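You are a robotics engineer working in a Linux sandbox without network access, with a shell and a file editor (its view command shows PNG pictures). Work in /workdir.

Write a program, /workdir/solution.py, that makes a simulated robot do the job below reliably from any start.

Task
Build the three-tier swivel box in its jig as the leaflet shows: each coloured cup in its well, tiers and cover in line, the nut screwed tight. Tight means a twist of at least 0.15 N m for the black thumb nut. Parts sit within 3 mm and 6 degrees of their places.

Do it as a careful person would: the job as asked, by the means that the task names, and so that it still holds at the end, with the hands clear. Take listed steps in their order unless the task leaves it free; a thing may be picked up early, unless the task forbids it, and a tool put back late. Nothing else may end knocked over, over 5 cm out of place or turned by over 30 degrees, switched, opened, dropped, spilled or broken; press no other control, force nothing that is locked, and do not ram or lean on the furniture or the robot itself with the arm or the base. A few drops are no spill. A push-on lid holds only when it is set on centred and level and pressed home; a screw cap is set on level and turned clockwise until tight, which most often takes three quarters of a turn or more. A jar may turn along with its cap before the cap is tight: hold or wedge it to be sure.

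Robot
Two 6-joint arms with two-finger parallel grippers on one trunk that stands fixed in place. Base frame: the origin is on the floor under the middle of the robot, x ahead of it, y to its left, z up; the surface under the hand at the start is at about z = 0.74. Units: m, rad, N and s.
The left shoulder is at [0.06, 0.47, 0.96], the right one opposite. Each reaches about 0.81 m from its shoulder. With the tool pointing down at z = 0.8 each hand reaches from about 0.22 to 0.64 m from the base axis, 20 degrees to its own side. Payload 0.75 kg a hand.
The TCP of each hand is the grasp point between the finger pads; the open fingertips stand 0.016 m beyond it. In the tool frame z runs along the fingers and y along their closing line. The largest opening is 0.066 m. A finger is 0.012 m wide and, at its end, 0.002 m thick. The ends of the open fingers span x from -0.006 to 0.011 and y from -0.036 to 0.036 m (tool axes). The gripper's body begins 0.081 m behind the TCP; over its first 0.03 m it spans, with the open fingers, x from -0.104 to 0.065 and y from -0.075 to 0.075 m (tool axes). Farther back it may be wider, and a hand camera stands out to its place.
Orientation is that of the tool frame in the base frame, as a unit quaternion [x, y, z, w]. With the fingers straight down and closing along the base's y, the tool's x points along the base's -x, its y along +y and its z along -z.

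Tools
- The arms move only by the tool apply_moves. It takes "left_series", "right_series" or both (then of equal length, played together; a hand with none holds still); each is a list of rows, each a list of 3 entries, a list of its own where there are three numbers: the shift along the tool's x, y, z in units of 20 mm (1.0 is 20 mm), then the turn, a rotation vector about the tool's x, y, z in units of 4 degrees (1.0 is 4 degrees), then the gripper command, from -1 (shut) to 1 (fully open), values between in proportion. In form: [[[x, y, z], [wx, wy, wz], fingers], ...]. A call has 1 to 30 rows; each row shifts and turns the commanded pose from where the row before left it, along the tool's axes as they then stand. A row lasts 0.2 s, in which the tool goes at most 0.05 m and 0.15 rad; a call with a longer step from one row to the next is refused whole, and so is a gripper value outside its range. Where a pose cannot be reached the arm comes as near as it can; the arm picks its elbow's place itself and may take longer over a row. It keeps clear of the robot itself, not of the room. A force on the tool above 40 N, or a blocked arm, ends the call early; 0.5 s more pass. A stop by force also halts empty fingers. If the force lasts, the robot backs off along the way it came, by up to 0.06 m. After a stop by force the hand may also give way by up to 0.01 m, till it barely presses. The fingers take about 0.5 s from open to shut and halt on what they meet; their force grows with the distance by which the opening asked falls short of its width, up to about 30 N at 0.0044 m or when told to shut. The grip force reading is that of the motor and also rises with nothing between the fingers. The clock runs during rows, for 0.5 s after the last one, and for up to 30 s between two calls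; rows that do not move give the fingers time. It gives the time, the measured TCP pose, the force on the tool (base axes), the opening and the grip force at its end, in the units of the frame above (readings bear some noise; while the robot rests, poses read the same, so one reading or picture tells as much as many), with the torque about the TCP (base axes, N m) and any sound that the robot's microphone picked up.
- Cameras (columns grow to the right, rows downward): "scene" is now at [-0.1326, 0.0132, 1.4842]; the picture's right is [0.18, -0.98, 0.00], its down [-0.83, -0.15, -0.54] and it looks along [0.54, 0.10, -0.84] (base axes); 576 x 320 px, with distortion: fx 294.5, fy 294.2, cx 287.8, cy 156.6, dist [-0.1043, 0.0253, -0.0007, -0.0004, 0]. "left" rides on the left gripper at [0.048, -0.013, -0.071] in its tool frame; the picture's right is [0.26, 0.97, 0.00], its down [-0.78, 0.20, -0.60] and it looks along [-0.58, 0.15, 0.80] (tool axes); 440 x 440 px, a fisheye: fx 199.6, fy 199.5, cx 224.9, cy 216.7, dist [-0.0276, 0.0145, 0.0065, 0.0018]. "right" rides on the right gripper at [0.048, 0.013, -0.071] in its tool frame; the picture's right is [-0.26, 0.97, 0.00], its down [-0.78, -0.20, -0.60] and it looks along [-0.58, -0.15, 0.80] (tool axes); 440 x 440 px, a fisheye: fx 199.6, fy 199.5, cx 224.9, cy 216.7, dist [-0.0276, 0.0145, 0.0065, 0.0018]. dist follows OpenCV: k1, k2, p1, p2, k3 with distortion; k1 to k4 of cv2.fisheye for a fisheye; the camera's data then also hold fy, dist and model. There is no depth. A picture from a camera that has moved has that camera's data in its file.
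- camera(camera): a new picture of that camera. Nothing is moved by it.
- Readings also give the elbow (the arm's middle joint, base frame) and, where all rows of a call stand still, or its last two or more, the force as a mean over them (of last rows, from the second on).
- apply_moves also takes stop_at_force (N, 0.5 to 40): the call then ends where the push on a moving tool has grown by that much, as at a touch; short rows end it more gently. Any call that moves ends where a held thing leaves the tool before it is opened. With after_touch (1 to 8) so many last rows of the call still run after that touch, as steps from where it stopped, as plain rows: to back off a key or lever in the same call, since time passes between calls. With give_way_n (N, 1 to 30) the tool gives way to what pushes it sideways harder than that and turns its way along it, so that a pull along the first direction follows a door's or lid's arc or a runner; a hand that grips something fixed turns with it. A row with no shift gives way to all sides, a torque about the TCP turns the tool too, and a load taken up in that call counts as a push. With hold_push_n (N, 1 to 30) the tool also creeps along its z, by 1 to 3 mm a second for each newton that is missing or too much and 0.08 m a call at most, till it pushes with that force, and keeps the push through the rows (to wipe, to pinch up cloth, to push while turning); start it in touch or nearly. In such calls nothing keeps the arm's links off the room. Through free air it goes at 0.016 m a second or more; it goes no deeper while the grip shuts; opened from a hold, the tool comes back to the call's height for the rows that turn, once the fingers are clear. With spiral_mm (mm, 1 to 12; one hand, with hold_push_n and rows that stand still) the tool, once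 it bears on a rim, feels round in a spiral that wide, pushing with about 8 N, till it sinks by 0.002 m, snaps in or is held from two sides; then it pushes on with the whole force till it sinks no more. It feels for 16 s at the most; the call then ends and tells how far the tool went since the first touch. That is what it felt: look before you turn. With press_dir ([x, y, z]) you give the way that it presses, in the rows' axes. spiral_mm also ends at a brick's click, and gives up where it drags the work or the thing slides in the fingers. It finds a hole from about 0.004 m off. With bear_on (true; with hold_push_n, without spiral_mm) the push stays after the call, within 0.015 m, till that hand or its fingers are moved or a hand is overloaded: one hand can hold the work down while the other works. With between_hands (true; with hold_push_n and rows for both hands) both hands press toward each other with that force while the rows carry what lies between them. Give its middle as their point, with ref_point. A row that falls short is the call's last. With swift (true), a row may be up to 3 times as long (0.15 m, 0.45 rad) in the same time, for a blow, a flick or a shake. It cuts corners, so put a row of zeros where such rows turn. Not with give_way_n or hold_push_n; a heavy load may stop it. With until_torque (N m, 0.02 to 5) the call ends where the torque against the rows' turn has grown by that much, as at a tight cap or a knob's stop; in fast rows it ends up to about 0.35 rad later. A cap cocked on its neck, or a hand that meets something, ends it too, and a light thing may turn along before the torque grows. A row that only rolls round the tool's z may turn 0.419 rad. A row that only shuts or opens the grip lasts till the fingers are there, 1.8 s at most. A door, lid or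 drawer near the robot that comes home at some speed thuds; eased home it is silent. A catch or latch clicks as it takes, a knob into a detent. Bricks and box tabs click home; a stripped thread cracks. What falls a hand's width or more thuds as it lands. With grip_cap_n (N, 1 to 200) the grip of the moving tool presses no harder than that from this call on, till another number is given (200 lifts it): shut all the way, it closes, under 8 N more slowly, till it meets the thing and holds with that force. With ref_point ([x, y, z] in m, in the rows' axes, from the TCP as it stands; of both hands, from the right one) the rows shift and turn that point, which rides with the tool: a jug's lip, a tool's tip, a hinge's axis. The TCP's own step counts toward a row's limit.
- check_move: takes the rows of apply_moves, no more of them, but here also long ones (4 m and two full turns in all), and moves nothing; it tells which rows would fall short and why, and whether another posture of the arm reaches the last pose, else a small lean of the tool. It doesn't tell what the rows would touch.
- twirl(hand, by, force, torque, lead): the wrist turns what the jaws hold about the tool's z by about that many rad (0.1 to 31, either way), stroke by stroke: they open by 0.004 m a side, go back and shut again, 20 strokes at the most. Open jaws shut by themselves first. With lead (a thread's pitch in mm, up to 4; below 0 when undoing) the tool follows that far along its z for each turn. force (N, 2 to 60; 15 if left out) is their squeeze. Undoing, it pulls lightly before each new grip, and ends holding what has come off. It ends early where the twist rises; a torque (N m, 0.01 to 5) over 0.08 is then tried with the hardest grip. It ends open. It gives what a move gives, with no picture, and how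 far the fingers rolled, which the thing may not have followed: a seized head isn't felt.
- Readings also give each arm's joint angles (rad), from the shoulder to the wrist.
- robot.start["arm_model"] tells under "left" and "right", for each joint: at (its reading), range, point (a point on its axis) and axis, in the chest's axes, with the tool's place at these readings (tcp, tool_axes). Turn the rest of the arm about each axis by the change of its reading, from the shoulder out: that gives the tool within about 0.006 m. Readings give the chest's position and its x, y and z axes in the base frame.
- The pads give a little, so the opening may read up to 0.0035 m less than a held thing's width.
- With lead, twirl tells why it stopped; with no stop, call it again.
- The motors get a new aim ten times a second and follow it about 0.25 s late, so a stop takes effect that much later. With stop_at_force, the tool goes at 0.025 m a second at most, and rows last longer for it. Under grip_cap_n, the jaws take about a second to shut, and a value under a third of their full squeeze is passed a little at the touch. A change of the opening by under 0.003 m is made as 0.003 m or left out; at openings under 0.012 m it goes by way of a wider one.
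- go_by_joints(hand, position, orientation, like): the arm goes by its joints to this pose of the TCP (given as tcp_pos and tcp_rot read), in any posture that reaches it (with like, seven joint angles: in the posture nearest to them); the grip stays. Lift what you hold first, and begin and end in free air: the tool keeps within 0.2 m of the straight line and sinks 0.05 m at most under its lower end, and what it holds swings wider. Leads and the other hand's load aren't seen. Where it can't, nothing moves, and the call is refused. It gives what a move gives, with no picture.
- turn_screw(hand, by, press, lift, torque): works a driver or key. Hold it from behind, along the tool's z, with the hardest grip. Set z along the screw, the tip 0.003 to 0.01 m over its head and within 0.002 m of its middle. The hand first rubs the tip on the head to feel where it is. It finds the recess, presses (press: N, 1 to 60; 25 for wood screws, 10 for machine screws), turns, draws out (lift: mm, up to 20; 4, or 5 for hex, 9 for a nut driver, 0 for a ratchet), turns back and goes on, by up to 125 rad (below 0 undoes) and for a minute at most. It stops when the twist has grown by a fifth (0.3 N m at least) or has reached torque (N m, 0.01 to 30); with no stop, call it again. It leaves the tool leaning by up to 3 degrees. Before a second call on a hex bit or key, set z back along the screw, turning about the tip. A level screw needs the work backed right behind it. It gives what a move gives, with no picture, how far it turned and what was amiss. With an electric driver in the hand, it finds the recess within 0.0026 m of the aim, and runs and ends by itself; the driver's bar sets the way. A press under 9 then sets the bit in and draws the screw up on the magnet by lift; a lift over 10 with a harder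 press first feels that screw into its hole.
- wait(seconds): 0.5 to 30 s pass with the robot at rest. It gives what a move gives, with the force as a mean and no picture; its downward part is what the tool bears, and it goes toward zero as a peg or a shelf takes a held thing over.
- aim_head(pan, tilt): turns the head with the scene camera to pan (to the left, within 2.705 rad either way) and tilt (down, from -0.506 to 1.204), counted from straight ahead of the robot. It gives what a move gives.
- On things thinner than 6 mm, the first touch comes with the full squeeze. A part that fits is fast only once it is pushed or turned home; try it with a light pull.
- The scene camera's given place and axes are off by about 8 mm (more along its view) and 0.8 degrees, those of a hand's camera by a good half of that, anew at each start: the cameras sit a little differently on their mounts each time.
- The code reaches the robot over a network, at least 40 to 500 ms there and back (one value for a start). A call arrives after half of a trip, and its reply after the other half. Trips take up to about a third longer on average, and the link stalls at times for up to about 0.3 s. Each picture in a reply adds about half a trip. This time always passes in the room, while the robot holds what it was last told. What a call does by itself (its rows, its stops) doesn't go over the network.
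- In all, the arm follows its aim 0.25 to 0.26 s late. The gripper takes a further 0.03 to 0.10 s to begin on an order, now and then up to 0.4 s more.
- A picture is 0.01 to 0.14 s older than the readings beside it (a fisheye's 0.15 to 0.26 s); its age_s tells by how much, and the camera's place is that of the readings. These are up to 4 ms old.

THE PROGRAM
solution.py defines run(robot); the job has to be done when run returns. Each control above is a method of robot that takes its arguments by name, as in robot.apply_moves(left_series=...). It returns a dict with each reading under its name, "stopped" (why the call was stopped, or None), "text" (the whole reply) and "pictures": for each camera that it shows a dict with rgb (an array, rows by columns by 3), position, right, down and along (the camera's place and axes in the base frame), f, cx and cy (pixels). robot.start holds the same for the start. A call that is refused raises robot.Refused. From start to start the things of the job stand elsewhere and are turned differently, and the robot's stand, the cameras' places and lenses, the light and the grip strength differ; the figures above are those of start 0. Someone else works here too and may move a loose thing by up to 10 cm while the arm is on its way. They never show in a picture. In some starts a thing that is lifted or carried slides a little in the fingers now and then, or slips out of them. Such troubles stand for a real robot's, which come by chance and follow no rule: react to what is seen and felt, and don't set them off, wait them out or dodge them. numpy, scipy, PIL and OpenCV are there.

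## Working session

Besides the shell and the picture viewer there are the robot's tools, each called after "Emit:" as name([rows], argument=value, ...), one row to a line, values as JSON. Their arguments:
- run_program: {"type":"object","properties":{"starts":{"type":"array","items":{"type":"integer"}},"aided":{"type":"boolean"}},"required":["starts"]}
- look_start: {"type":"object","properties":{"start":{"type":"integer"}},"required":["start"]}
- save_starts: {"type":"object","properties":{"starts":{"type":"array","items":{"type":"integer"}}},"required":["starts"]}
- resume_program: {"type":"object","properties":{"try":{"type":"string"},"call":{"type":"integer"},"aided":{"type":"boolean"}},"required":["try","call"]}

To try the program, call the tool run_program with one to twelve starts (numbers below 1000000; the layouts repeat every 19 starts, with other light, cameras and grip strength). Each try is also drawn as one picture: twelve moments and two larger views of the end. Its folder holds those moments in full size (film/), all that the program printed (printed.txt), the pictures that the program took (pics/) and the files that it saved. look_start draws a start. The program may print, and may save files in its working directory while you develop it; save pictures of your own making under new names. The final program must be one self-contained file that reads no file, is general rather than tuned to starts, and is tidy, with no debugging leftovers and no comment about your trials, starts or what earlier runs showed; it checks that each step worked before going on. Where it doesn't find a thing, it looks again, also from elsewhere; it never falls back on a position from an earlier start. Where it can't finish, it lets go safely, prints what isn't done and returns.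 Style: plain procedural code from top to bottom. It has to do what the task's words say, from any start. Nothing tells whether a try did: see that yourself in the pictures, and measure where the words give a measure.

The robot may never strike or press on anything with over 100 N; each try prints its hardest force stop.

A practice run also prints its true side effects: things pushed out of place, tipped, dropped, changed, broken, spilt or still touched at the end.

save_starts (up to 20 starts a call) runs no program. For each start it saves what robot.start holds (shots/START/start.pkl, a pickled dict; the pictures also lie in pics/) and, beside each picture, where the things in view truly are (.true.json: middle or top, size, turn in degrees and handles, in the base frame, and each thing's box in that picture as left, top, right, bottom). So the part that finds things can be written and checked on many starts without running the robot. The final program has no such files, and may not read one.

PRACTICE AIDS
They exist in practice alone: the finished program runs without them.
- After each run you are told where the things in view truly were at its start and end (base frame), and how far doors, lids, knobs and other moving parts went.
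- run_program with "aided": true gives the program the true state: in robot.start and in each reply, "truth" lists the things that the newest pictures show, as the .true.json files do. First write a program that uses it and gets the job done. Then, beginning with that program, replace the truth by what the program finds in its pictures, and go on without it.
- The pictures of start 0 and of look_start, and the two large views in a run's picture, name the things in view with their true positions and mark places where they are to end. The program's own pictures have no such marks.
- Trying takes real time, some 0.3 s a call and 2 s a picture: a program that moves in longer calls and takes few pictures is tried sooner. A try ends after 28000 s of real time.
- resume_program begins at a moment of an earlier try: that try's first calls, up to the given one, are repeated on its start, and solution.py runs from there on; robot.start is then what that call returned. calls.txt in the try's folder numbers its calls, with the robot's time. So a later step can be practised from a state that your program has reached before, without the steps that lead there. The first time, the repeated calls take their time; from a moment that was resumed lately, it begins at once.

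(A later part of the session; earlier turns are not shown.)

```bash
cd /workdir && cat src/p3_track.py src/p4_move.py
```

```text
# ---------------------------------------------------------------- fitting shapes to pictures

FISHEYE_RADIUS = 208


def project(picture, points):
    """Pixels of points given in the camera's frame."""
    x, y, z = np.moveaxis(points, -1, 0)
    d = picture["dist"]
    if picture["model"] == "fisheye":
        radius = np.hypot(x, y) + 1e-12
        angle = np.arctan2(radius, z)
        a2 = angle * angle
        scale = angle * (1 + a2 * (d[0] + a2 * (d[1] + a2 * (d[2] + a2 * d[3])))) / radius
        u, v = scale * x, scale * y
    else:
        x, y = x / z, y / z
        r2 = x * x + y * y
        scale = 1 + r2 * (d[0] + r2 * (d[1] + r2 * d[4]))
        u = x * scale + 2 * d[2] * x * y + d[3] * (r2 + 2 * x * x)
        v = y * scale + 2 * d[3] * x * y + d[2] * (r2 + 2 * y * y)
    return np.stack([picture["f"] * u + picture["cx"], picture["fy"] * v + picture["cy"]], -1)


def in_view(picture, pixels):
    height, width = picture["rgb"].shape[:2]
    inside = (pixels > 4).all(-1) & (pixels < [width - 5, height - 5]).all(-1)
    if picture["model"] == "fisheye":
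        inside &= np.hypot(pixels[..., 0] - picture["cx"], pixels[..., 1] - picture["cy"]) < FISHEYE_RADIUS
    return inside


def given_pose(picture):
    u, _, v = np.linalg.svd(np.array([picture["right"], picture["down"], picture["along"]]).T)
    return frame(picture["position"], u @ v)


def hidden(points, eye, planes):
    """Which points a convex solid hides from the eye."""
    start = planes[:, :3] @ eye + planes[:, 3]
    slope = (points - eye) @ planes[:, :3].T
    meet = -start / np.where(slope == 0, 1e-12, slope)
    return np.where(slope < 0, meet, 0).max(1).clip(0) < np.where(slope >= 0, meet, 1).min(1).clip(None, 1)


def silhouette(points, eye, step=1.5 * MM):
    """The outline of a convex body as seen from the eye, as rows of point and direction."""
    view = points.mean(0) - eye
    view /= np.linalg.norm(view)
    rays = points - eye
    flat = rays @ np.linalg.svd(view[None])[2][1:].T / (rays @ view)[:, None]
    loop = points[cv2.convexHull(np.float32(flat * 1000), returnPoints=False)[:, 0]]
    loop = np.vstack([loop, loop[:1]])
    length = np.r_[0, np.cumsum(np.linalg.norm(np.cross(np.diff(loop, axis=0), view), axis=1))]
    along = np.arange(0, length[-1], step) + np.array([[-0.6 * step], [0], [0.6 * step]])
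    before, here, after = np.stack([np.interp(along % length[-1], length, c) for c in loop.T], -1)
    return np.c_[here, (after - before) / np.linalg.norm(after - before, axis=1)[:, None]]


def outline(picture, shape, pose, blocks):
    """Visible edge points of a shape at `pose` (camera frame), with their pixels and normals."""
    eye = inv(pose)[:3, 3]
    edges = np.vstack([shape["edges"]] + [silhouette(body, eye) for body in shape["rounds"]])
    for planes in shape["solids"]:
        edges = edges[~hidden(edges[:, :3], eye, planes)]
    for place, planes in blocks:
        local = inv(place)
        edges = edges[~hidden(at(local @ pose, edges[:, :3]), local[:3, 3], planes)]
    points = at(pose, edges[:, :3])
    pixels = project(picture, points)
    way = (project(picture, at(pose, edges[:, :3] + 1e-4 * edges[:, 3:])) - pixels) / 1e-4
    size = np.linalg.norm(way, axis=1)
    good = in_view(picture, pixels) & (points[:, 2] > 0.01)
    good &= size > 0.12 * picture["f"] / np.linalg.norm(points, axis=1)
    return edges[good, :3], pixels[good], way[good, ::-1] * [-1, 1] / size[good, None]


def features(picture):
    """Brightness and two colour contrasts, all logarithmic so that the light matters little."""
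    if "features" not in picture:
        red, green, blue = np.moveaxis(np.log(picture["rgb"].astype(np.float32) + 40), 2, 0)
        picture["features"] = np.dstack([(red + green + blue) / 3, 0.8 * (blue - red), green - (red + blue) / 2])
    return picture["features"]


def edges_across(picture, pixels, normals, reach):
    """Offsets and strengths of the four best edges along each normal."""
    steps = np.arange(-reach - 2, reach + 2.01, 0.5)
    profile = 0
    for aside in (-1.5, -0.5, 0.5, 1.5):
        spots = np.float32((pixels + aside * normals[:, ::-1] * [1, -1])[:, None] + steps[:, None] * normals[:, None])
        profile = profile + cv2.remap(features(picture), spots, None, cv2.INTER_CUBIC, None, cv2.BORDER_REPLICATE)
    slope = np.linalg.norm(gaussian_filter1d(profile / 2, 1.2, axis=1, order=1)[:, 3:-3], axis=2)
    before, here, after = slope[:, :-2], slope[:, 1:-1], slope[:, 2:]
    peaks = np.where((here > before) & (here >= after), here, 0)
    offsets = steps[4:-4] + 0.25 * (before - after) / np.minimum(before - 2 * here + after, -1e-9)
    best = np.argsort(-peaks, axis=1)[:, :4]
    strengths = np.take_along_axis(peaks, best, 1)
    return np.where(strengths > 0, np.take_along_axis(offsets, best, 1), 99), strengths


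def pixel_slopes(picture, pose, points):
    """How the points' pixels move with each of the six nudges of the pose."""
    moved = np.array([project(picture, at(pose @ nudge(step), points)) for step in np.eye(7, 6) * 1e-5])
    return np.moveaxis(moved[:6] - moved[6], 0, -1) / 1e-5


def refine(picture, shape, guess, doubt, blocks, start=None, reaches=(4, 2.5, 2)):
    """The pose near `guess` that lays the shape's edges best on the picture's; None if it is out of sight."""
    prior = np.linalg.inv(doubt)
    pose = guess if start is None else start
    for reach in reaches:
        points, pixels, normals = outline(picture, shape, pose, blocks)
        if len(points) < 12:
            return None
        offsets, strengths = edges_across(picture, pixels, normals, reach)
        slopes = np.einsum("nk,nkj->nj", normals, pixel_slopes(picture, pose, points))
        belief = strengths ** 2 / (strengths ** 2 + 0.04 ** 2) * (0.3 + 0.7 * strengths / (strengths[:, :1] + 1e-9))
        share = 1 / np.exp(-cdist(pixels, pixels, "sqeuclidean") / 2.5).sum(1)
        so_far, step = gap(guess, pose), np.zeros(6)
        for sigma in np.geomspace(reach / 2, max(0.45, reach / 6), 6):
            weights = belief * np.exp(-0.5 * ((offsets - (slopes @ step)[:, None]) / sigma) ** 2)
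            weights *= share[:, None] / (weights.sum(1, keepdims=True) + 0.1)
            trust = 0.3 / max(sigma, 0.5) ** 2
            info = trust * slopes.T @ (slopes * weights.sum(1)[:, None])
            step = np.linalg.solve(info + prior, trust * slopes.T @ (weights * offsets).sum(1) - prior @ so_far)
        pose = pose @ nudge(step)
    off = gap(guess, pose)
    return {"pose": pose, "info": info, "pull": prior @ off, "surprise": off @ prior @ off,
            "score": weights.sum() / share.sum(), "size": share.sum(), "points": points, "weights": weights.sum(1) / share}


def evidence(fit):
    """How much of a picture's edges a fit explains, less what it claims in vain and how far it strays."""
    return (fit["score"] - 0.45) * fit["size"] - 0.25 * fit["surprise"]


def edge_maps(picture):
    """For twelve directions, how much each pixel looks like an edge across that direction."""
    if "edge maps" not in picture:
        smooth = cv2.GaussianBlur(features(picture), (0, 0), 0.8)
        gx, gy = cv2.Sobel(smooth, -1, 1, 0) / 8, cv2.Sobel(smooth, -1, 0, 1) / 8
        xx, xy, yy = (gx * gx).sum(2), (gx * gy).sum(2), (gy * gy).sum(2)
        strength = np.sqrt(xx + yy) / (np.sqrt(xx + yy) + 0.05)
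        agree = [((xx - yy) * np.cos(a) + 2 * xy * np.sin(a)) / (xx + yy + 1e-9) for a in np.arange(12) * np.pi / 6]
        picture["edge maps"] = np.float32([cv2.GaussianBlur(a.clip(0, 1) ** 4 * strength, (0, 0), 1) for a in agree])
    return picture["edge maps"]


def search(picture, shape, guess, doubt, blocks, draws=3000, tries=3):
    """Like refine, but first tries many poses within the doubt."""
    points, pixels, normals = outline(picture, shape, guess, blocks)
    if len(points) < 12:
        return None
    points, pixels, normals = [rows[::max(1, len(rows) // 150)] for rows in (points, pixels, normals)]
    maps = edge_maps(picture)
    layer = np.round(np.arctan2(normals[:, 1], normals[:, 0]) * 12 / np.pi).astype(int)[:, None] % 12
    root = np.linalg.cholesky(doubt)
    slopes = np.float32(pixel_slopes(picture, guess, points) @ root)
    random = np.random.default_rng(0)
    pool = 1.2 * random.normal(size=(1, draws, 6))
    for scatter in (0.5, 0.3, 0.2, 0.1, 0):
        flat = pool.reshape(-1, 6)
        u, v = np.moveaxis(np.float32(pixels[:, :, None] + 0.5) + slopes @ np.float32(flat.T), 1, 0).astype(np.int32)
        rates = maps[layer, v.clip(0, maps.shape[1] - 1), u.clip(0, maps.shape[2] - 1)].mean(0)
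        rates = (rates - 0.002 * (flat ** 2).sum(1)).reshape(len(pool), -1)
        if len(pool) == 1:
            leaders = flat[np.argsort(-rates[0])[:30]]
        else:
            leaders = pool[np.arange(len(pool)), rates.argmax(1)][np.argsort(-rates.max(1))]
        pool = leaders[:, None] + scatter * random.normal(size=(30, 30, 6)) * np.linspace(0, 1.4, 30)[:, None]
    fits, tried = [], []
    for leader in leaders:
        across = np.einsum("nk,nkj,j->n", normals, slopes, leader)
        if len(tried) < tries and all(np.std(across - other) > 1.2 for other in tried):
            tried.append(across)
            fits.append(refine(picture, shape, guess, doubt, blocks, guess @ nudge(root @ leader)))
    return max(filter(None, fits), key=evidence, default=None)


# ---------------------------------------------------------------- moving

FULL_OPENING = 0.066


def sag(hand, q):
    """How far each joint hangs beyond its command under the arm's own weight."""
    upper, fore = np.sin(q[1] + UPPER_BEND), np.sin(q[1] + q[2])
    tip = forward(hand, q * [0, 1, 1, 1, 1, 1])[0][0, 2]
    return np.array([0, 12 * upper + 16 * fore + 2 * tip, 5 * fore + tip, 0, 4 * tip, 0]) / 1000


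def friction(hand, q):
    """How far each joint trails its command while it moves."""
    return np.array([2.5, 7.5 + 550 * sag(hand, q)[1], 7, 2.5, 3.5, 3]) / 1000


def read_pose(reply, hand):
    return frame(reply[hand + "_tcp_pos"], Rotation.from_quat(reply[hand + "_tcp_rot"]).as_matrix())


def note_readings(arm, reply):
    """Keep the joint angles (sharpened by the finer reading of the tool's place), the opening, and the
    twist about the upright that the last joint's torque stands for."""
    hand = arm["hand"]
    q = np.delete(reply[hand + "_joint angles"], 2)
    pose, screws = forward(hand, q)
    slopes = screws[:3] + np.cross(screws[3:].T, pose[:3, 3]).T
    miss = reply[hand + "_tcp_pos"] - pose[:3, 3]
    arm["q"] = q + slopes.T @ np.linalg.solve(slopes @ slopes.T + 0.04 * np.eye(3), miss)
    arm["opening"] = reply[hand + "_gripper_width"]
    arm["twist"] = reply[hand + "_ft_torque"] @ pose[:3, 2] / pose[2, 2]


def new_arm(robot, hand):
    command = read_pose(robot.start, hand)
    arm = {"robot": robot, "hand": hand, "command": command, "grip": 1.0, "bias": np.zeros(6), "way": np.zeros(6),
           "held": None, "parked": False, "errors": np.zeros(15), "sightings": []}
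    note_readings(arm, robot.start)
    arm["given mount"] = inv(forward(hand, arm["q"])[0]) @ given_pose(robot.start["pictures"][hand])
    return arm


def between(arm, start, end, step=0.03, swing=0.11):
    """Poses from start to end. The wrist goes straight and the hand turns the way its last joint allows."""
    wrists = [at(pose, (0, 0, -WRIST_TO_TCP)) for pose in (start, end)]
    bearings = [np.arctan2(*(wrist - shoulder(arm["hand"]))[1::-1]) for wrist in wrists]
    headings = [bearing + wrap(yaw_of(pose) - bearing) for bearing, pose in zip(bearings, (start, end))]
    leans = [turn(2, -heading) @ frame(rotation=pose[:3, :3]) for heading, pose in zip(headings, (start, end))]
    change, swivel = gap(*leans), headings[1] - headings[0]
    distance = max(np.linalg.norm(wrists[1] - wrists[0]), np.linalg.norm(end[:3, 3] - start[:3, 3]))
    count = int(max(1, np.ceil(distance / step), np.ceil(np.hypot(swivel, np.linalg.norm(change)) / swing)))
    return [frame(wrists[0] + share * (wrists[1] - wrists[0])) @ turn(2, headings[0] + share * swivel) @ leans[0]
            @ nudge(share * change) @ shift(z=WRIST_TO_TCP) for share in np.arange(1, count + 1) / count]


def rows_to(command, goal, grip):
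    """Rows of apply_moves that lead from one commanded pose to the next, with the pose after each."""
    step = gap(command, goal)
    count = int(max(1, np.ceil(np.linalg.norm(step[:3]) / 0.048), np.ceil(np.linalg.norm(step[3:]) / 0.145)))
    poses = [command @ nudge(step * k / count) for k in range(count + 1)]
    steps = [gap(a, b) for a, b in zip(poses, poses[1:])]
    return [([list(s[:3] / 0.02), list(s[3:] / (4 * DEG)), grip], pose) for s, pose in zip(steps, poses[1:])]


def send(arm, rows, **options):
    """Run rows and take note of the readings; gives the reply."""
    reply = arm["robot"].apply_moves(**{arm["hand"] + "_series": rows}, **options)
    note_readings(arm, reply)
    if "commanded pose is now the measured" in reply["text"]:
        arm["command"] = read_pose(reply, arm["hand"])
    return reply


def follow(arm, poses, rest=0, slack=0.0012, free=True, **options):
    """Lead the tool through true poses. Each joint is commanded ahead by what friction and weight hold it back.

    What is left over at the end of a move through free air is learnt for the next. Gives why it stopped, if it did.
    """
    hand, start = arm["hand"], arm["q"]
    lead = inverse(hand, arm["command"]) - start + sag(hand, start)
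    rows, command, before, way = [], arm["command"], start, np.zeros(6)
    for pose in poses:
        q = joints_for(arm, pose)
        moving = np.abs(q - before) > slack / len(poses)
        way = np.where(moving, np.sign(q - before), way)
        lead = np.where(moving, way * friction(hand, q) - arm["bias"], lead)
        aim = np.clip(q - sag(hand, q) + lead, JOINT_LOW - 0.1, JOINT_HIGH + 0.02)
        rows += rows_to(command, forward(hand, aim)[0], arm["grip"])
        command, before = rows[-1][1], q
    rows += rows_to(command, command, arm["grip"]) * rest
    arm["way"] = np.where(way, way, arm["way"])
    for first in range(0, len(rows), 30):
        arm["command"] = rows[first:first + 30][-1][1]
        reply = send(arm, [row for row, _ in rows[first:first + 30]], **options)
        if reply["stopped"]:
            return reply["stopped"]
    if free:
        lag, band = arm["q"] - inverse(hand, arm["command"]) - sag(hand, arm["q"]), friction(hand, arm["q"])
        bias = np.where((arm["q"] - start) * way > 0.002, lag + way * band, arm["bias"].clip(lag - band, lag + band))
        arm["bias"] = bias.clip(-0.02, 0.02)
    return None


def move(arm, goal, step=0.03, **options):
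    return follow(arm, between(arm, tool(arm), goal, step), **options)


def miss(arm, goal, point=np.eye(4)):
    """How far a point that rides with the tool is from where the goal would put it."""
    return (tool(arm) @ point)[:3, 3] - (goal @ point)[:3, 3]


def settle(arm, goal, within, point=np.eye(4), tries=6):
    """Bring the point that near sideways. The shoulder and elbow have much play, so they are never turned back."""
    weights = 1 / np.r_[0.2 * MM, 0.2 * MM, 2 * MM, np.full(3, 0.4 * DEG)]
    for _ in range(tries):
        pose = tool(arm)
        wanted = np.r_[-miss(arm, goal, point), pose[:3, :3] @ gap(pose, goal)[3:]]
        if np.hypot(*wanted[:2]) < within and wanted[2] > -2.5 * within and np.linalg.norm(wanted[3:]) < 1.2 * DEG:
            return True
        screws = forward(arm["hand"], arm["q"] + arm["errors"][:6])[1]
        slopes = adjoint(frame(arm["errors"][6:9] - (pose @ point)[:3, 3])) @ screws * weights[:, None]
        stiffness = np.full(6, 1 / 0.02 ** 2)
        for _ in range(3):
            step = np.linalg.solve(slopes.T @ slopes + np.diag(stiffness), slopes.T @ (weights * wanted))
            stiffness[1:3] = np.where(step * arm["way"] < 0, 1e12, stiffness)[1:3]
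        follow(arm, [tool_at(arm, arm["q"] + step)], rest=1, slack=0.0005)
    return np.hypot(*miss(arm, goal, point)[:2]) < within


def set_fingers(arm, opening, **options):
    arm["grip"] = float(np.clip(2 * opening / FULL_OPENING - 1, -1, 1))
    send(arm, [[[0, 0, 0], [0, 0, 0], arm["grip"]]], **options)
```

```bash
cd /workdir && cat src/p5_calib.py src/p6_find.py src/p7_plan.py
```

```text
# ---------------------------------------------------------------- calibration
# An arm's errors are six joint offsets, a shift of its shoulder and a nudge of its camera.

def fit_mount(arm, picture):
    """Find the camera's true seat from the open fingers in its picture."""
    picture = dict(picture, features=features(dict(picture)) * np.float32([0.35, 0.1, 0.1]))
    doubt = spread((2.8, 2.8, 7), 0.35, arm["given mount"])
    fit = search(picture, finger_shape(arm["opening"]), inv(arm["given mount"]), doubt, [], tries=4)
    good = fit is not None and fit["score"] > 0.55
    arm["mount"] = inv(fit["pose"]) if good else arm["given mount"]
    if good:
        doubt = np.linalg.inv(np.linalg.inv(doubt) + fit["info"]) + spread(0.4, 0.1)
    carry = adjoint(inv(arm["mount"]))
    arm["prior"] = np.diag(np.r_[3.5 * DEG, np.full(5, 2.5 * DEG), 0.02, 0.02, 0.006, np.zeros(6)] ** 2)
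    arm["prior"][9:, 9:] = carry @ doubt @ carry.T
    arm["doubt"] = arm["prior"]
    return good


def camera_at(arm, q):
    """The camera's true pose, and how it moves (in world axes) with each of the arm's errors."""
    errors = arm["errors"]
    pose, screws = forward(arm["hand"], q + errors[:6])
    base = frame(errors[6:9])
    camera = base @ pose @ arm["mount"] @ nudge(errors[9:])
    return camera, np.c_[adjoint(base) @ screws, np.eye(6, 3), adjoint(camera)]


def take_picture(arm):
    """A hand camera's picture, with its true pose, the doubt about that, and what the hand itself hides."""
    picture = dict(arm["robot"].camera(camera=arm["hand"])["pictures"][arm["hand"]])
    q = inverse(arm["hand"], given_pose(picture) @ inv(arm["given mount"]))
    picture["q"] = arm["q"] = arm["q"] + wrap(q - arm["q"])
    place_picture(arm, picture)
    seat = inv(picture["pose"]) @ picture["tool"]
    picture["blocks"] = [(seat, PALM_SOLID)] + [(seat @ shift(y=side * arm["opening"] / 2), planes)
                                               for side in (-1, 1) for planes in FINGER_SOLIDS[side]]
    return picture


def place_picture(arm, picture):
    picture["pose"], slopes = camera_at(arm, picture["q"])
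    picture["tool"] = tool_at(arm, picture["q"])
    picture["doubt"] = slopes @ arm["doubt"] @ slopes.T + spread(0.4, 0.15, picture["tool"])


def doubt_at(picture, pose):
    """The camera's doubt, as doubt about a thing at this pose."""
    carry = adjoint(inv(pose))
    return carry @ picture["doubt"] @ carry.T


def calibrate(arm, jig, picture, fit):
    """Add a sighting of the jig, and solve for the errors that explain all sightings best."""
    soften = np.linalg.inv(np.eye(6) + fit["info"] @ spread(0.3, 0.1, inv(jig) @ picture["tool"]))
    arm["sightings"].append((picture["q"], fit["pose"], soften @ fit["info"], soften @ fit["pull"]))
    prior = np.linalg.inv(arm["prior"])
    for stage in range(4):
        info, pull = prior, -prior @ arm["errors"]
        for q, seen, weight, bias in arm["sightings"]:
            camera, slopes = camera_at(arm, q)
            slopes = -adjoint(inv(jig)) @ slopes
            off = gap(seen, inv(camera) @ jig)
            trust = 1 / (1 + off @ weight @ off / 20) if stage > 1 else 1
            info = info + trust * slopes.T @ weight @ slopes
            pull = pull + trust * slopes.T @ (bias - weight @ off)
        arm["doubt"] = np.linalg.inv(info)
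        arm["errors"] = arm["errors"] + arm["doubt"] @ pull
    place_picture(arm, picture)


# ---------------------------------------------------------------- finding things on the table

CELL = 2 * MM
MAP_CORNER = np.array([0.08, -0.7])
MAP_SIZE = (420, 700)
MAP_POINTS = np.dstack([*(np.indices(MAP_SIZE) * CELL + MAP_CORNER[:, None, None]), np.full(MAP_SIZE, TABLE)])
CUP_HUES = {"red": 209, "orange": 186, "yellow": 160, "green": 75, "blue": -9, "purple": 277}


def cells(points):
    return np.clip(np.round((points[..., :2] - MAP_CORNER) / CELL).astype(int), 0, np.array(MAP_SIZE) - 1)


def footprint(points):
    return cv2.convexHull(np.int32(cells(points)[:, ::-1]))


def disc(radius):
    return cv2.getStructuringElement(cv2.MORPH_ELLIPSE, (2 * round(radius / CELL) + 1,) * 2)


def top_view(picture, height, blocks=()):
    """The picture's features laid flat on the map at a height above the table, and which cells it shows."""
    points = at(inv(picture["pose"]) @ shift(z=height), MAP_POINTS)
    pixels = project(picture, points)
    steep = picture["pose"][2, 3] - TABLE - height > 0.38 * np.linalg.norm(points, axis=2)
    shown = in_view(picture, pixels) & (points[..., 2] > 0) & steep
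    coarse = shown[1::3, 1::3].copy()
    for place, planes in blocks:
        coarse[coarse] = ~hidden(at(inv(place), points[1::3, 1::3][coarse]), inv(place)[:3, 3], planes)
    shown &= cv2.erode(cv2.resize(np.uint8(coarse), MAP_SIZE[::-1]), disc(CELL)) > 0
    return cv2.remap(features(picture), np.float32(pixels), None, cv2.INTER_LINEAR), shown


def table_colour(picture):
    """The commonest colour of the middle of the table."""
    view, shown = top_view(picture, 0, picture.get("blocks", ()))
    middle = np.hypot(MAP_POINTS[..., 0] - 0.42, MAP_POINTS[..., 1] / 1.5) < 0.22
    return np.median(view[shown & middle], axis=0)


def unlike_table(view, colour):
    return np.clip((np.linalg.norm(view[..., 1:] - colour[1:], axis=2) - 0.08) / 0.06, 0, 1)


def patches(stuff, shown, length, width, yaws, least):
    """Places where a rounded patch of this size is filled and has bare table round it, best first."""
    reach = round((length / 2 + 0.02) / CELL)
    x, y = (np.indices((2 * reach + 1,) * 2) - reach) * CELL
    corner = width / 2 if length == width else 4 * MM
    filled, bare = np.float32(stuff * shown), np.float32((1 - stuff) * shown)
    rates = []
    for yaw in yaws:
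        along, across = np.abs(x * np.cos(yaw) + y * np.sin(yaw)), np.abs(y * np.cos(yaw) - x * np.sin(yaw))
        out = np.hypot((along - length / 2 + corner).clip(0), (across - width / 2 + corner).clip(0)) - corner
        inner, outer = np.float32(out < -2 * MM), np.float32(np.abs(out - 0.004 - 0.15 * width) < 3 * MM)
        rates.append(cv2.filter2D(filled, -1, inner / inner.sum()) + cv2.filter2D(bare, -1, outer / outer.sum()) - 1)
    best, which = np.max(rates, 0), np.argmax(rates, 0)
    found = []
    while best.max() > least and len(found) < 12:
        near = cv2.GaussianBlur(best, (0, 0), 1.5) + 0.1 * best
        cell = np.unravel_index(np.where(best > least, near, -9).argmax(), MAP_SIZE)
        found.append(upright(*MAP_POINTS[cell], yaws[which[cell]]))
        best[np.linalg.norm(MAP_POINTS - MAP_POINTS[cell], axis=2) < 0.4 * (length + width) / 2 + 0.01] = -1
    return found


def colour_at(picture, pose, points):
    pixels = project(picture, at(inv(picture["pose"]) @ pose, points))
    return np.median(cv2.remap(features(picture), np.float32(pixels[None]), None, cv2.INTER_LINEAR)[0], axis=0)


def lying(millimetres, degrees, kind):
    """The doubt about a part that lies flat."""
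    return spread((millimetres, millimetres, 0.3), (0.1, 0.1, 0.01 if SHAPES[kind]["round"] else degrees))


def fit_part(picture, kind, pose, doubt, blocks, draws=3000):
    """A part's pose in the world and how well the picture bears it out."""
    fit = search(picture, SHAPES[kind], inv(picture["pose"]) @ pose, doubt_at(picture, pose) + doubt, blocks, draws)
    if fit is None:
        return 0, pose
    seen = picture["pose"] @ fit["pose"]
    return fit["score"], upright(*seen[:3, 3], yaw_of(seen))


def name_of(picture, kind, pose, table):
    """What a thing of this shape is, going by its colour."""
    height = SHAPES[kind]["height"] / MM
    if not SHAPES[kind]["round"]:
        light = colour_at(picture, pose, ring(40, 0, height, 8)[:, :3] * [1, 2, 1])
        pale = light[0] > table[0] + 0.04
        return ("cover" if pale else None) if kind == "cover" else "pale tier" if pale else "dark tier"
    light, blue, green = colour_at(picture, pose, ring(0, 0, height, 0.38 * SHAPES[kind]["width"] / MM)[:, :3])
    hue, strength = np.arctan2(green, blue), np.hypot(green, blue)
    if kind == "nut":
        return "nut" if strength < 0.2 and light < table[0] - 0.15 else None
    if kind == "collar":
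        return "collar" if strength > 0.25 and abs(wrap(hue - 160 * DEG)) < 30 * DEG else None
    return min(CUP_HUES, key=lambda name: abs(wrap(hue - CUP_HUES[name] * DEG))) + " cup" if strength > 0.25 else None


def hole_first(picture, pose):
    """The cover's pose with its x towards the end that has the dark hole."""
    darkness = [colour_at(picture, end, ring(POST_X, 0, COVER_HEIGHT, 7)[:, :3])[0]
                - min(colour_at(picture, end, ring(POST_X + x, y, COVER_HEIGHT, 1)[:, :3])[0]
                      for x in (-2, 0, 2) for y in (-2, 0, 2)) for end in (pose, pose @ turn(2, np.pi))]
    return pose @ turn(2, np.pi * np.argmax(darkness)), abs(darkness[0] - darkness[1]) > 0.15


def spot_parts(picture, table, blocks):
    """The parts that lie on the table in a picture: for each name, how good the sight is and the pose."""
    found, taken = {}, np.zeros(MAP_SIZE, np.uint8)
    for kinds, height, least in ((("tier", "cover"), 10, 0.6), (("cup", "nut"), 11, 0.6), (("collar",), 5, 0.55)):
        view, shown = top_view(picture, height * MM, blocks)
        size = np.ptp(SHAPES[kinds[-1]]["body"], axis=0)
        is_round = SHAPES[kinds[0]]["round"]
        yaws = [0] if is_round else np.arange(0, 180, 10) * DEG
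        for place in patches(unlike_table(view, table), shown, size[0], size[0] if is_round else size[1], yaws, least):
            if taken[tuple(cells(place[:3, 3]))]:
                continue
            options = []
            for kind, yaw in [(kind, yaw) for kind in kinds for yaw in ([0, np.pi] if kind == "tier" else [0])]:
                score, pose = fit_part(picture, kind, place @ turn(2, yaw), lying(3.5, 4, kind), blocks, 1000)
                name = name_of(picture, kind, pose, table)
                options += [(score, name, pose, kind)] if name else []
            score, name, pose, kind = max(options, key=lambda option: option[0], default=(0,) * 4)
            pose, sure = hole_first(picture, pose) if name == "cover" else (pose, True)
            if score > (0.58 if is_round else 0.66) and sure:
                cv2.fillConvexPoly(taken, footprint(at(pose, SHAPES[kind]["body"])), 1)
                worth = score - np.linalg.norm(picture["pose"][:3, 3] - pose[:3, 3])
                if worth > found.get(name, [-9])[0]:
                    found[name] = (worth, pose)
    return found


def spot_jigs(picture):
    """Where the scene picture may show the jig, likeliest first."""
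    view, shown = top_view(picture, BOARD[5] * MM)
    stuff, fits = unlike_table(view, table_colour(picture)), []
    for place in patches(stuff, shown, 0.17, 0.09, np.arange(0, 180, 10) * DEG, 0.35)[:5]:
        for pose in (place, place @ turn(2, np.pi)):
            fit = search(picture, JIG, inv(picture["pose"]) @ pose, spread((8, 8, 2), (0.5, 0.5, 4)), [])
            if fit:
                seen = picture["pose"] @ fit["pose"]
                fits.append((fit["score"], upright(*seen[:2, 3], TABLE, yaw_of(seen))))
    return sorted(fits, key=lambda fit: -fit[0])
# ---------------------------------------------------------------- planning

MARGINS = (2 * MM, 4 * MM, 7 * MM, 12 * MM)
PAD = np.array([2.8, 0, 13]) * MM
TIPS_ABOVE_FOOT = {"cup": 6.0, "tier": 8.0, "cover": 3.0, "collar": 1.5, "nut": 6.0}
POST = (POST_X - 3, POST_X + 3, -3, 3, 0, POST_TOP)


def cloud(sections, step):
    """Points that fill a body given by rectangular sections (z, x from, x to, y from, y to)."""
    sections, points = np.array(sections, float), []
    spaced = lambda low, high: np.linspace(low, high, int(np.ceil((high - low) / step)) + 1)
    for z in spaced(sections[0, 0], sections[-1, 0]):
        x0, x1, y0, y1 = [np.interp(z, sections[:, 0], column) for column in sections.T[1:]]
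        points += [(x, y, z) for x in spaced(x0, x1) for y in spaced(y0, y1)]
    return np.array(points) * MM


FINGER_CLOUD = cloud([(-80, -25, 23, 5, 30), (-45, -25, 23, 6, 28), (-32, -20, 18, 5, 24), (16, -2.5, 8.5, 0, 2.5)], 7)
BODY_CLOUD = np.vstack([cloud([(back, *sides), (front, *sides)], 10) for back, front, sides in (
    (-111, -81, (-32, 24, -75, 75)), (-120, -100, (-108, -32, -26, 26)), (-100, -69, (24, 66, -24, 24)))])


def hand_cloud(opening):
    finger = FINGER_CLOUD + [0, opening / 2, 0]
    return np.vstack([finger, finger * [1, -1, 1], BODY_CLOUD])


def part_cloud(kind):
    low, high = SHAPES[kind]["body"].min(0) / MM, SHAPES[kind]["body"].max(0) / MM
    return cloud([(z, low[0], high[0], low[1], high[1]) for z in (0, high[2])], 8)


def robot_heights(x, y):
    """The robot's own deck and arm bases, which overhang the near edge of the table."""
    return np.where((x < 0.175) & (np.abs(np.abs(y) - 0.47) < 0.12), 0.94, np.where(x < 0.185, 0.862, 0))


def ground_heights(job):
    """Heights of what is no part of the job. Whatever isn't seen to be table counts as tall, the leaflet as a slope."""
    x, y = MAP_POINTS[..., 0], MAP_POINTS[..., 1]
    behind = x > job["jig"][0, 3] + 0.08
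    bare = cv2.morphologyEx(np.uint8(job["table"]), cv2.MORPH_OPEN, disc(6 * MM))
    unknown = cv2.fillConvexPoly(np.uint8(behind), cv2.convexHull(cv2.findNonZero(bare)), 1) & (1 - bare)
    for part in job["parts"].values():
        if part["pose"] is not None:
            cv2.polylines(unknown, [footprint(at(part["pose"], SHAPES[part["kind"]]["body"]))], True, 0, 10)
    unknown = cv2.morphologyEx(unknown, cv2.MORPH_OPEN, disc(12 * MM))
    depth = cv2.distanceTransform(unknown, cv2.DIST_L2, 3) * CELL
    heights = TABLE + unknown * np.where(behind, np.minimum(0.02 + 2.6 * depth, 0.3), np.minimum(4 * depth, 0.11))
    return np.float32(np.maximum(heights, robot_heights(x + 0.01, y)))


def height_maps(job, without=None):
    """Heights of everything on the table, grown sideways by each of the margins."""
    bodies = [at(job["jig"], corners(box)) for box in (BOARD, BOTTOM_TIER, STOP, POST)]
    bodies += [at(part["pose"], SHAPES[part["kind"]]["body"]) for part in job["parts"].values()
               if part is not without and part["pose"] is not None]
    heights = np.full(MAP_SIZE, TABLE, np.float32)
    for body in sorted(bodies, key=lambda body: body[:, 2].max()):
        cv2.fillConvexPoly(heights, footprint(body), float(body[:, 2].max()))
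    heights = np.maximum(heights, job["ground"])
    return [cv2.dilate(heights, disc(margin)) for margin in MARGINS]


def lift_needed(heights, points):
    return (heights[tuple(cells(points).T)] - points[:, 2]).max()


def open_for(kind):
    return min(FULL_OPENING, SHAPES[kind]["width"] + 16 * MM)


def grasp_pose(kind, along, heading, tilt):
    """The tool's pose in a part's frame, with the lowest corner of the fingertips at its set height."""
    height = (TIPS_ABOVE_FOOT[kind] + 3 * np.cos(tilt) + 5 * abs(np.sin(tilt))) * MM
    return shift(along, 0, height) @ pointing(heading, tilt) @ frame(-PAD)


def grasps(kind, final):
    """The ways to hold a part, each with a cost. What slides down the post is held at its hole, or it would jam."""
    if SHAPES[kind]["round"]:
        return [((tilt / 25) ** 2, grasp_pose(kind, 0, 0, tilt * DEG)) for tilt in range(-24, 50, 8)]
    alongs, tilts = ([POST_X - 1], range(-48, 55, 6)) if final else ([-25, 0, 25], range(-15, 50, 15))
    return [((tilt / 30) ** 2 + 0.5 * (tilt < 0) + abs(along) / 100, grasp_pose(kind, along * MM, heading, tilt * DEG))
            for along in alongs for heading in (0, np.pi) for tilt in tilts]


def pose_cost(arm, maps, pose, points, rise):
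    """What it costs to have the tool at this pose and to go straight up from it; infinite if it can't."""
    room = joint_room(arm, pose)
    if room > 0.025:
        room = min(room, joint_room(arm, shift(z=rise) @ pose))
    if room <= 0.025:
        return np.inf
    q = joints_for(arm, pose)
    x, y, z = at(forward(arm["hand"], q)[0], points).T
    if (robot_heights(x - 0.004, y) > z).any():
        return np.inf
    points = at(pose, points)
    points[:, 2] -= np.clip((points[:, 2] - points[:, 2].min()) * 0.3, 0, 6 * MM)
    for heights, cost in zip(maps[::-1], (0, 0.4, 1.5, 5)):
        if lift_needed(heights, points) <= 0:
            return cost + 8 * max(0, 0.2 - room) + 10 * max(0, 1.1 - q[2]) ** 2 + 0.15 * abs(q[5])
    return np.inf


def cheapest(options):
    return min(options, key=lambda option: option[0], default=(np.inf, None))


def yaws_of(kind, pose):
    """A round part may be thought of as turned any way."""
    return [pose @ turn(2, yaw) for yaw in (np.arange(0, 360, 15) * DEG if SHAPES[kind]["round"] else [0])]


def ways_at(job, maps, options, poses, opening, rise):
    """For each hand and grasp, the cost of holding a part at the best of these poses, and that pose."""
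    points = hand_cloud(opening)
    return {(hand, index): cheapest((pose_cost(arm, maps, pose @ grasp, points, rise), pose) for pose in poses)
            for hand, arm in job["arms"].items() for index, (_, grasp) in enumerate(options)}


def best_leg(options, picks, places, care):
    return cheapest((options[index][0] + picks[hand, index][0] + care * places[hand, index][0],
                     {"hand": hand, "grasp": options[index][1], "from": picks[hand, index][1],
                      "to": places[hand, index][1]}) for hand, index in picks)


def free_spots(job, maps, kind):
    """Clear places on the table, nearest to where both hands reach."""
    radius = np.linalg.norm(SHAPES[kind]["body"][:, :2], axis=1).max()
    clear = cv2.distanceTransform(np.uint8((maps[0] < TABLE + MM) & job["table"]), cv2.DIST_L2, 3) * CELL
    x, y = MAP_POINTS[..., 0], MAP_POINTS[..., 1]
    far = np.hypot(x - 0.06, np.abs(y) + 0.47) - 1.5 * np.minimum(clear - radius, 0.04) + 3 * (0.31 - x).clip(0)
    far[clear < min(radius + 0.02, 0.045)] = np.inf
    spots = []
    while len(spots) < 10 and np.isfinite(far.min()):
        cell = np.unravel_index(far.argmin(), MAP_SIZE)
        spots.append(frame(MAP_POINTS[cell]))
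        far[np.hypot(x - x[cell], y - y[cell]) < 0.06] = np.inf
    return spots


def plan(job, part, goal, rise):
    """The next carry for a part: straight to its goal, or first to a spot from which that works better."""
    kind, maps = part["kind"], height_maps(job, part)
    final, staging, wide = grasps(kind, True), grasps(kind, False), open_for(kind)
    starts, care = yaws_of(kind, part["pose"]), 1 if kind == "cup" else 2
    places = ways_at(job, maps, final, yaws_of(kind, goal), SHAPES[kind]["width"] + 8 * MM, rise)
    cost, leg = best_leg(final, ways_at(job, maps, final, starts, wide, 0.05), places, care)
    leg = dict(leg, final=True)
    least = 3 + min(final[index][0] + care * place[0] for (_, index), place in places.items())
    picks = ways_at(job, maps, staging, starts, wide, 0.05) if cost > least + 1 else None
    for spot in free_spots(job, maps, kind) if picks else []:
        poses = [spot @ turn(2, yaw) for yaw in np.arange(0, 360, 30) * DEG]
        roomy = [pose for pose in poses if lift_needed(maps[-1], at(pose, part_cloud(kind))) < MM
                 and job["table"][tuple(cells(at(pose, part_cloud(kind))).T)].all()]
        for choices in [roomy] if SHAPES[kind]["round"] else [[pose] for pose in roomy]:
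            onward = 3 + best_leg(final, ways_at(job, maps, final, choices, wide, 0.05), places, care)[0]
            if onward < cost - 0.3:
                first_cost, first = best_leg(staging, picks, ways_at(job, maps, staging, choices, wide, 0.05), 1)
                if onward + 0.5 * first_cost < cost:
                    cost, leg = onward + 0.5 * first_cost, dict(first, final=False)
    return dict(leg, cost=cost) if np.isfinite(cost) else None


def travel(job, arm, goal, step=0.025):
    """Rise, go over at the least height that clears everything, and come straight down to the goal."""
    heights, start, part = height_maps(job, arm["held"])[-1], tool(arm), arm["held"]
    points = hand_cloud(arm["opening"])
    if part:
        points = np.vstack([points, at(part["in hand"], part_cloud(part["kind"]))])
    path = [start] + between(arm, start, goal, 0.01, 0.06)
    levels = np.array([pose[2, 3] + max(0, lift_needed(heights, at(pose, points)) + 0.014) for pose in path])
    levels[-1] = max(levels[-1], goal[2, 3] + 0.006)
    steps = np.abs(np.subtract.outer(np.arange(len(path)), np.arange(len(path))))
    levels = (levels - 0.006 * np.maximum(steps - 2, 0)).max(1)
    marks = [shift(z=level - pose[2, 3]) @ pose for level, pose in zip(levels, path)]
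    marks = [start] + marks[:-1:2] + [marks[-1], goal]
    poses = [pose for a, b in zip(marks, marks[1:]) if np.abs(a - b).max() > MM
             for pose in between(arm, a, b, step, 0.13)]
    arm["parked"] = False
    return follow(arm, poses, rest=2)
```

```bash
cd /workdir && cat src/p8_look.py src/p9a_hand.py
```

```text
# ---------------------------------------------------------------- looking

def blocks_for(job, arm, picture, without=None):
    """What may hide things in this picture: the hand, the jig and the parts, but for one of them."""
    camera = inv(picture["pose"])
    blocks = picture["blocks"] + [(camera @ job["jig"], planes) for planes in JIG["solids"] if without is not JIG]
    for part in job["parts"].values():
        if part is not without and part["pose"] is not None:
            pose = picture["tool"] @ part["in hand"] if part is arm["held"] else part["pose"]
            blocks.append((camera @ pose, SHAPES[part["kind"]]["hull"]))
    return blocks


def fit_jig(job, arm, picture, doubt, draws=500):
    """The jig's fit to a picture, or None if that doesn't show enough of it."""
    doubt = doubt_at(picture, job["jig"]) + doubt
    fit = search(picture, JIG, inv(picture["pose"]) @ job["jig"], doubt, blocks_for(job, arm, picture, JIG), draws, 4)
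    return fit if fit and fit["score"] > 0.6 and len(fit["points"]) > 50 else None


def sight_jig(job, arm, picture, draws=500):
    """Calibrate the arm further if the picture shows the jig."""
    fit = fit_jig(job, arm, picture, spread(0.4, 0.1), draws)
    if fit:
        calibrate(arm, job["jig"], picture, fit)
    return fit is not None


def sight_held(arm, picture):
    """Measure how the held part sits in the fingers; if it has slid, look more widely."""
    part, seat = arm["held"], inv(picture["pose"]) @ picture["tool"]
    pads, fits = inv(part["as gripped"]) @ frame(PAD), []
    swing = 1.5 if SHAPES[part["kind"]]["round"] else 9
    for doubt in (spread((0.8, 0.4, 0.8), (0.6, 1, 0.6), pads), spread((4, 0.6, 4), (1, swing, 1), pads)):
        fits.append(search(picture, SHAPES[part["kind"]], seat @ part["as gripped"], doubt, picture["blocks"]))
    if None in fits or max(fit["score"] for fit in fits) < 0.55:
        return False
    slid = evidence(fits[1]) > evidence(fits[0]) + 0.06 * fits[0]["size"]
    part["in hand"] = inv(seat) @ fits[int(slid)]["pose"]
    slid and say("SLID%s%s" % (f1(gap(part["as gripped"], part["in hand"])[:3]), f1(gap(part["as gripped"], part["in hand"])[3:], 57.3)))  # dbg
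    if slid:
        part["as gripped"] = part["in hand"]
    return True


def notice(job, arm, picture):
    """Take note of the bare table and the loose parts in a picture; gives the names of those seen."""
    if "table colour" not in arm:
        arm["table colour"] = table_colour(picture)
    camera = inv(picture["pose"])
    blocks = picture["blocks"] + [(camera @ job["jig"], planes - [0, 0, 0, 2 * MM]) for planes in JIG["solids"]]
    blocks += [(camera @ part["pose"], SHAPES[part["kind"]]["hull"]) for part in job["parts"].values()
               if part["placed"] and part["kind"] != "cup"]
    view, shown = top_view(picture, 0, blocks)
    job["table"] |= shown & (cv2.blur(unlike_table(view, arm["table colour"]), (3, 3)) < 0.1)
    seen = []
    for name, (worth, pose) in spot_parts(picture, arm["table colour"], blocks).items():
        part = job["parts"][name]
        if not part["placed"] and (part["pose"] is None or worth > min(part["worth"], 0.5)):
            part.update(pose=pose, worth=worth)
            cv2.fillConvexPoly(job["table"].view(np.uint8), footprint(at(pose, SHAPES[part["kind"]]["body"])), 1)
            seen.append(name)
    return seen


def view_pose(arm, target, distance, swivel, tilt):
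    """A pose within reach from which the hand camera has the target in sight, or None."""
    bearing = np.arctan2(*(target - shoulder(arm["hand"]))[1::-1])
    for more in np.arange(0, 50, 5) * DEG:
        pose = frame(target) @ turn(2, bearing) @ turn(1, -more) @ pointing(swivel, tilt)
        pose = pose @ turn(1, -8 * DEG) @ shift(z=-distance) @ turn(1, 8 * DEG) @ frame(-arm["mount"][:3, 3])
        if joint_room(arm, pose) > 0.08 and pose[2, 3] > TABLE + 0.135:
            return pose
    return None


def park(job, arm):
    travel(job, arm, shift(0.25, -0.42 * SIDE[arm["hand"]], 1.05) @ pointing(0, 0), 0.04)
    arm["parked"] = True


def use(job, hand):
    """Get the other hand out of the way."""
    for other in job["arms"].values():
        if other["hand"] != hand and not other["parked"]:
            park(job, other)
    return job["arms"][hand]


def look_at(job, hand, target, distance, swivel, tilt):
    """Take a picture of a place from above; None if the hand can't get there."""
    arm = job["arms"][hand]
    pose = view_pose(arm, np.array(target), distance, swivel, tilt)
    if pose is None or lift_needed(height_maps(job)[-1], at(pose, hand_cloud(FULL_OPENING))) > -0.01:
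        return None
    use(job, hand)
    if arm["grip"] < 1:
        set_fingers(arm, FULL_OPENING)
    travel(job, arm, pose, 0.035)
    return take_picture(arm)


def calibrate_arm(job, hand):
    """Look at the jig from several sides; gives the pictures, or nothing if the jig isn't borne out."""
    arm, pictures = job["arms"][hand], []
    for distance, swivel, tilt in ((0.28, 0, 0), (0.22, 70, 0), (0.2, 0, 35), (0.22, -70, 0), (0.25, 35, 20),
                                   (0.25, -35, 20), (0.3, 0, 20)):
        picture = look_at(job, hand, at(job["jig"], (0, 0, 0.03)), distance, swivel * DEG * SIDE[hand], tilt * DEG)
        if picture and sight_jig(job, arm, picture, 20000):
            pictures.append(picture)
        if len(pictures) == 4:
            return pictures
    return []


def sweep(job, hand, swivel):
    """Pictures of this hand's half of the table."""
    for x, y in ((-0.13, 0.1), (0.09, 0.1), (0.09, 0.3), (-0.13, 0.3)):
        target = job["jig"][:3, 3] + (x, -y * SIDE[hand], 0)
        bearing = np.arctan2(*(target - shoulder(hand))[1::-1])
        picture = look_at(job, hand, target, 0.27, swivel * SIDE[hand] - bearing, 15 * DEG * (x > 0))
        if picture:
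            sight_jig(job, job["arms"][hand], picture)
            yield picture


def survey(job):
    """Find the jig from the head, calibrate both arms on it and map the table. False if there is no jig."""
    robot = job["robot"]
    for pan, tilt in ((0, 0.9), (0.15, 1.0), (-0.15, 0.8)):
        robot.aim_head(pan=pan, tilt=tilt)
        robot.wait(seconds=0.5)
        scene = dict(robot.camera(camera="scene")["pictures"]["scene"])
        scene["pose"] = given_pose(scene)
        for _, job["jig"] in spot_jigs(scene)[:2]:
            pictures = {}
            for hand, arm in job["arms"].items():
                arm.update(errors=np.zeros(15), sightings=[], doubt=arm["prior"])
            for hand in job["arms"]:
                pictures[hand] = calibrate_arm(job, hand)
                if not pictures[hand]:
                    break
                pictures[hand] += list(sweep(job, hand, 0))
            else:
                for hand, arm in job["arms"].items():
                    for picture in pictures[hand][::-1]:
                        place_picture(arm, picture)
                        notice(job, arm, picture)
                cv2.fillConvexPoly(job["table"].view(np.uint8), footprint(at(job["jig"], corners(BOARD))), 1)
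                job["ground"] = ground_heights(job)
                return True
    return False


def look_for(job, name, near):
    """Search for a part that isn't where it was: round about there first, then the whole table."""
    hands = sorted(job["arms"], key=lambda hand: np.linalg.norm(near - shoulder(hand)))
    for distance, swivel in ((0.24, 0), (0.24, 70), (0.24, -70)):
        picture = look_at(job, hands[0], (near[0], near[1], TABLE), distance, swivel * DEG, 0)
        if picture and name in notice(job, job["arms"][hands[0]], picture):
            return True
    for swivel in (0, 50 * DEG, -40 * DEG):
        for hand in hands:
            if any(name in notice(job, job["arms"][hand], picture) for picture in sweep(job, hand, swivel)):
                return True
    return False


# ---------------------------------------------------------------- picking up and putting down

def sight_part(job, arm, picture, part, doubt, least=0.6):
    """Measure a part that lies about where it is thought to; False if it isn't there."""
    score, pose = fit_part(picture, part["kind"], part["pose"], doubt, blocks_for(job, arm, picture, part))
    note("part", score=score, moved=gap(part["pose"], pose))  # dbg
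    if score > least:
        part["pose"] = pose
    return score > least


def holds(arm, kind):
    return abs(arm["opening"] - SHAPES[kind]["width"] + 1.5 * MM) < 3 * MM


def lose(arm, part):
    """The part is gone from its place or from the fingers: rise clear and mark it as missing."""
    say("LOST")  # dbg
    part.update(pose=None, near=tool(arm)[:3, 3], placed=False)
    arm["held"] = None
    set_fingers(arm, open_for(part["kind"]))
    move(arm, shift(z=0.04) @ tool(arm), 0.015)
    return False


def squeezed(kind, pose):
    """A part's pose in the tool frame once the pads have drawn it into the middle and squared it up."""
    centre = frame(pose[:3, 3] if SHAPES[kind]["round"] else PAD)
    side = pose[:3, 1] * np.sign(pose[1, 1])
    if not SHAPES[kind]["round"]:
        pose = centre @ nudge(np.r_[0, 0, 0, np.cross(side, (0, 1, 0))]) @ inv(centre) @ pose
    return shift(y=-pose[1, 3]) @ pose


def take_hold(job, arm, part, grasp):
    """Come down on a part, measuring it at three heights, and shut the fingers on it."""
    kind = part["kind"]
    set_fingers(arm, open_for(kind))
    travel(job, arm, shift(z=0.045) @ part["pose"] @ grasp)
    if not sight_part(job, arm, take_picture(arm), part, lying(4, 3, kind)):
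        return lose(arm, part)
    move(arm, shift(z=0.013) @ part["pose"] @ grasp, 0.012, rest=2)
    if not sight_part(job, arm, take_picture(arm), part, lying(1.5, 1.5, kind), 0.5):
        return lose(arm, part)
    move(arm, shift(z=0.001) @ part["pose"] @ grasp, 0.004, rest=1)
    settle(arm, part["pose"] @ grasp, 1.3 * MM, tries=3)
    sight_part(job, arm, take_picture(arm), part, lying(1, 1, kind), 0.5)
    note("grasp", miss=miss(arm, part["pose"] @ grasp))  # dbg
    part["in hand"] = part["as gripped"] = squeezed(kind, inv(tool(arm)) @ part["pose"])
    set_fingers(arm, 0)
    arm["held"] = part
    return holds(arm, kind) or lose(arm, part)


def pick(job, arm, part, grasp):
    if not take_hold(job, arm, part, grasp):
        return False
    move(arm, shift(z=0.02) @ tool(arm), 0.01, rest=2)
    if not holds(arm, part["kind"]):
        return lose(arm, part)
    sight_held(arm, take_picture(arm))
    return True


def carry(job, arm, goal):
    """Bring the held part to a pose; False if it is lost on the way."""
    part = arm["held"]
    for _ in range(3):
        stopped = travel(job, arm, goal @ inv(part["in hand"]))
        if not holds(arm, part["kind"]):
            return lose(arm, part)
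        if not stopped:
            break
    return True


def release(arm, opening):
    part = arm["held"]
    pose = tool(arm) @ part["in hand"]
    part["pose"], arm["held"] = upright(*pose[:3, 3], yaw_of(pose)), None
    set_fingers(arm, opening)
    move(arm, shift(z=0.04) @ tool(arm), 0.012, rest=2)


def put_down(job, arm, goal):
    """Set the held part on the table."""
    part = arm["held"]
    if carry(job, arm, shift(z=0.02) @ goal):
        sight_held(arm, take_picture(arm))
        move(arm, shift(z=-0.003) @ goal @ inv(part["in hand"]), 0.005, rest=1, free=False)
        release(arm, open_for(part["kind"]))
        part["pose"] = goal
```

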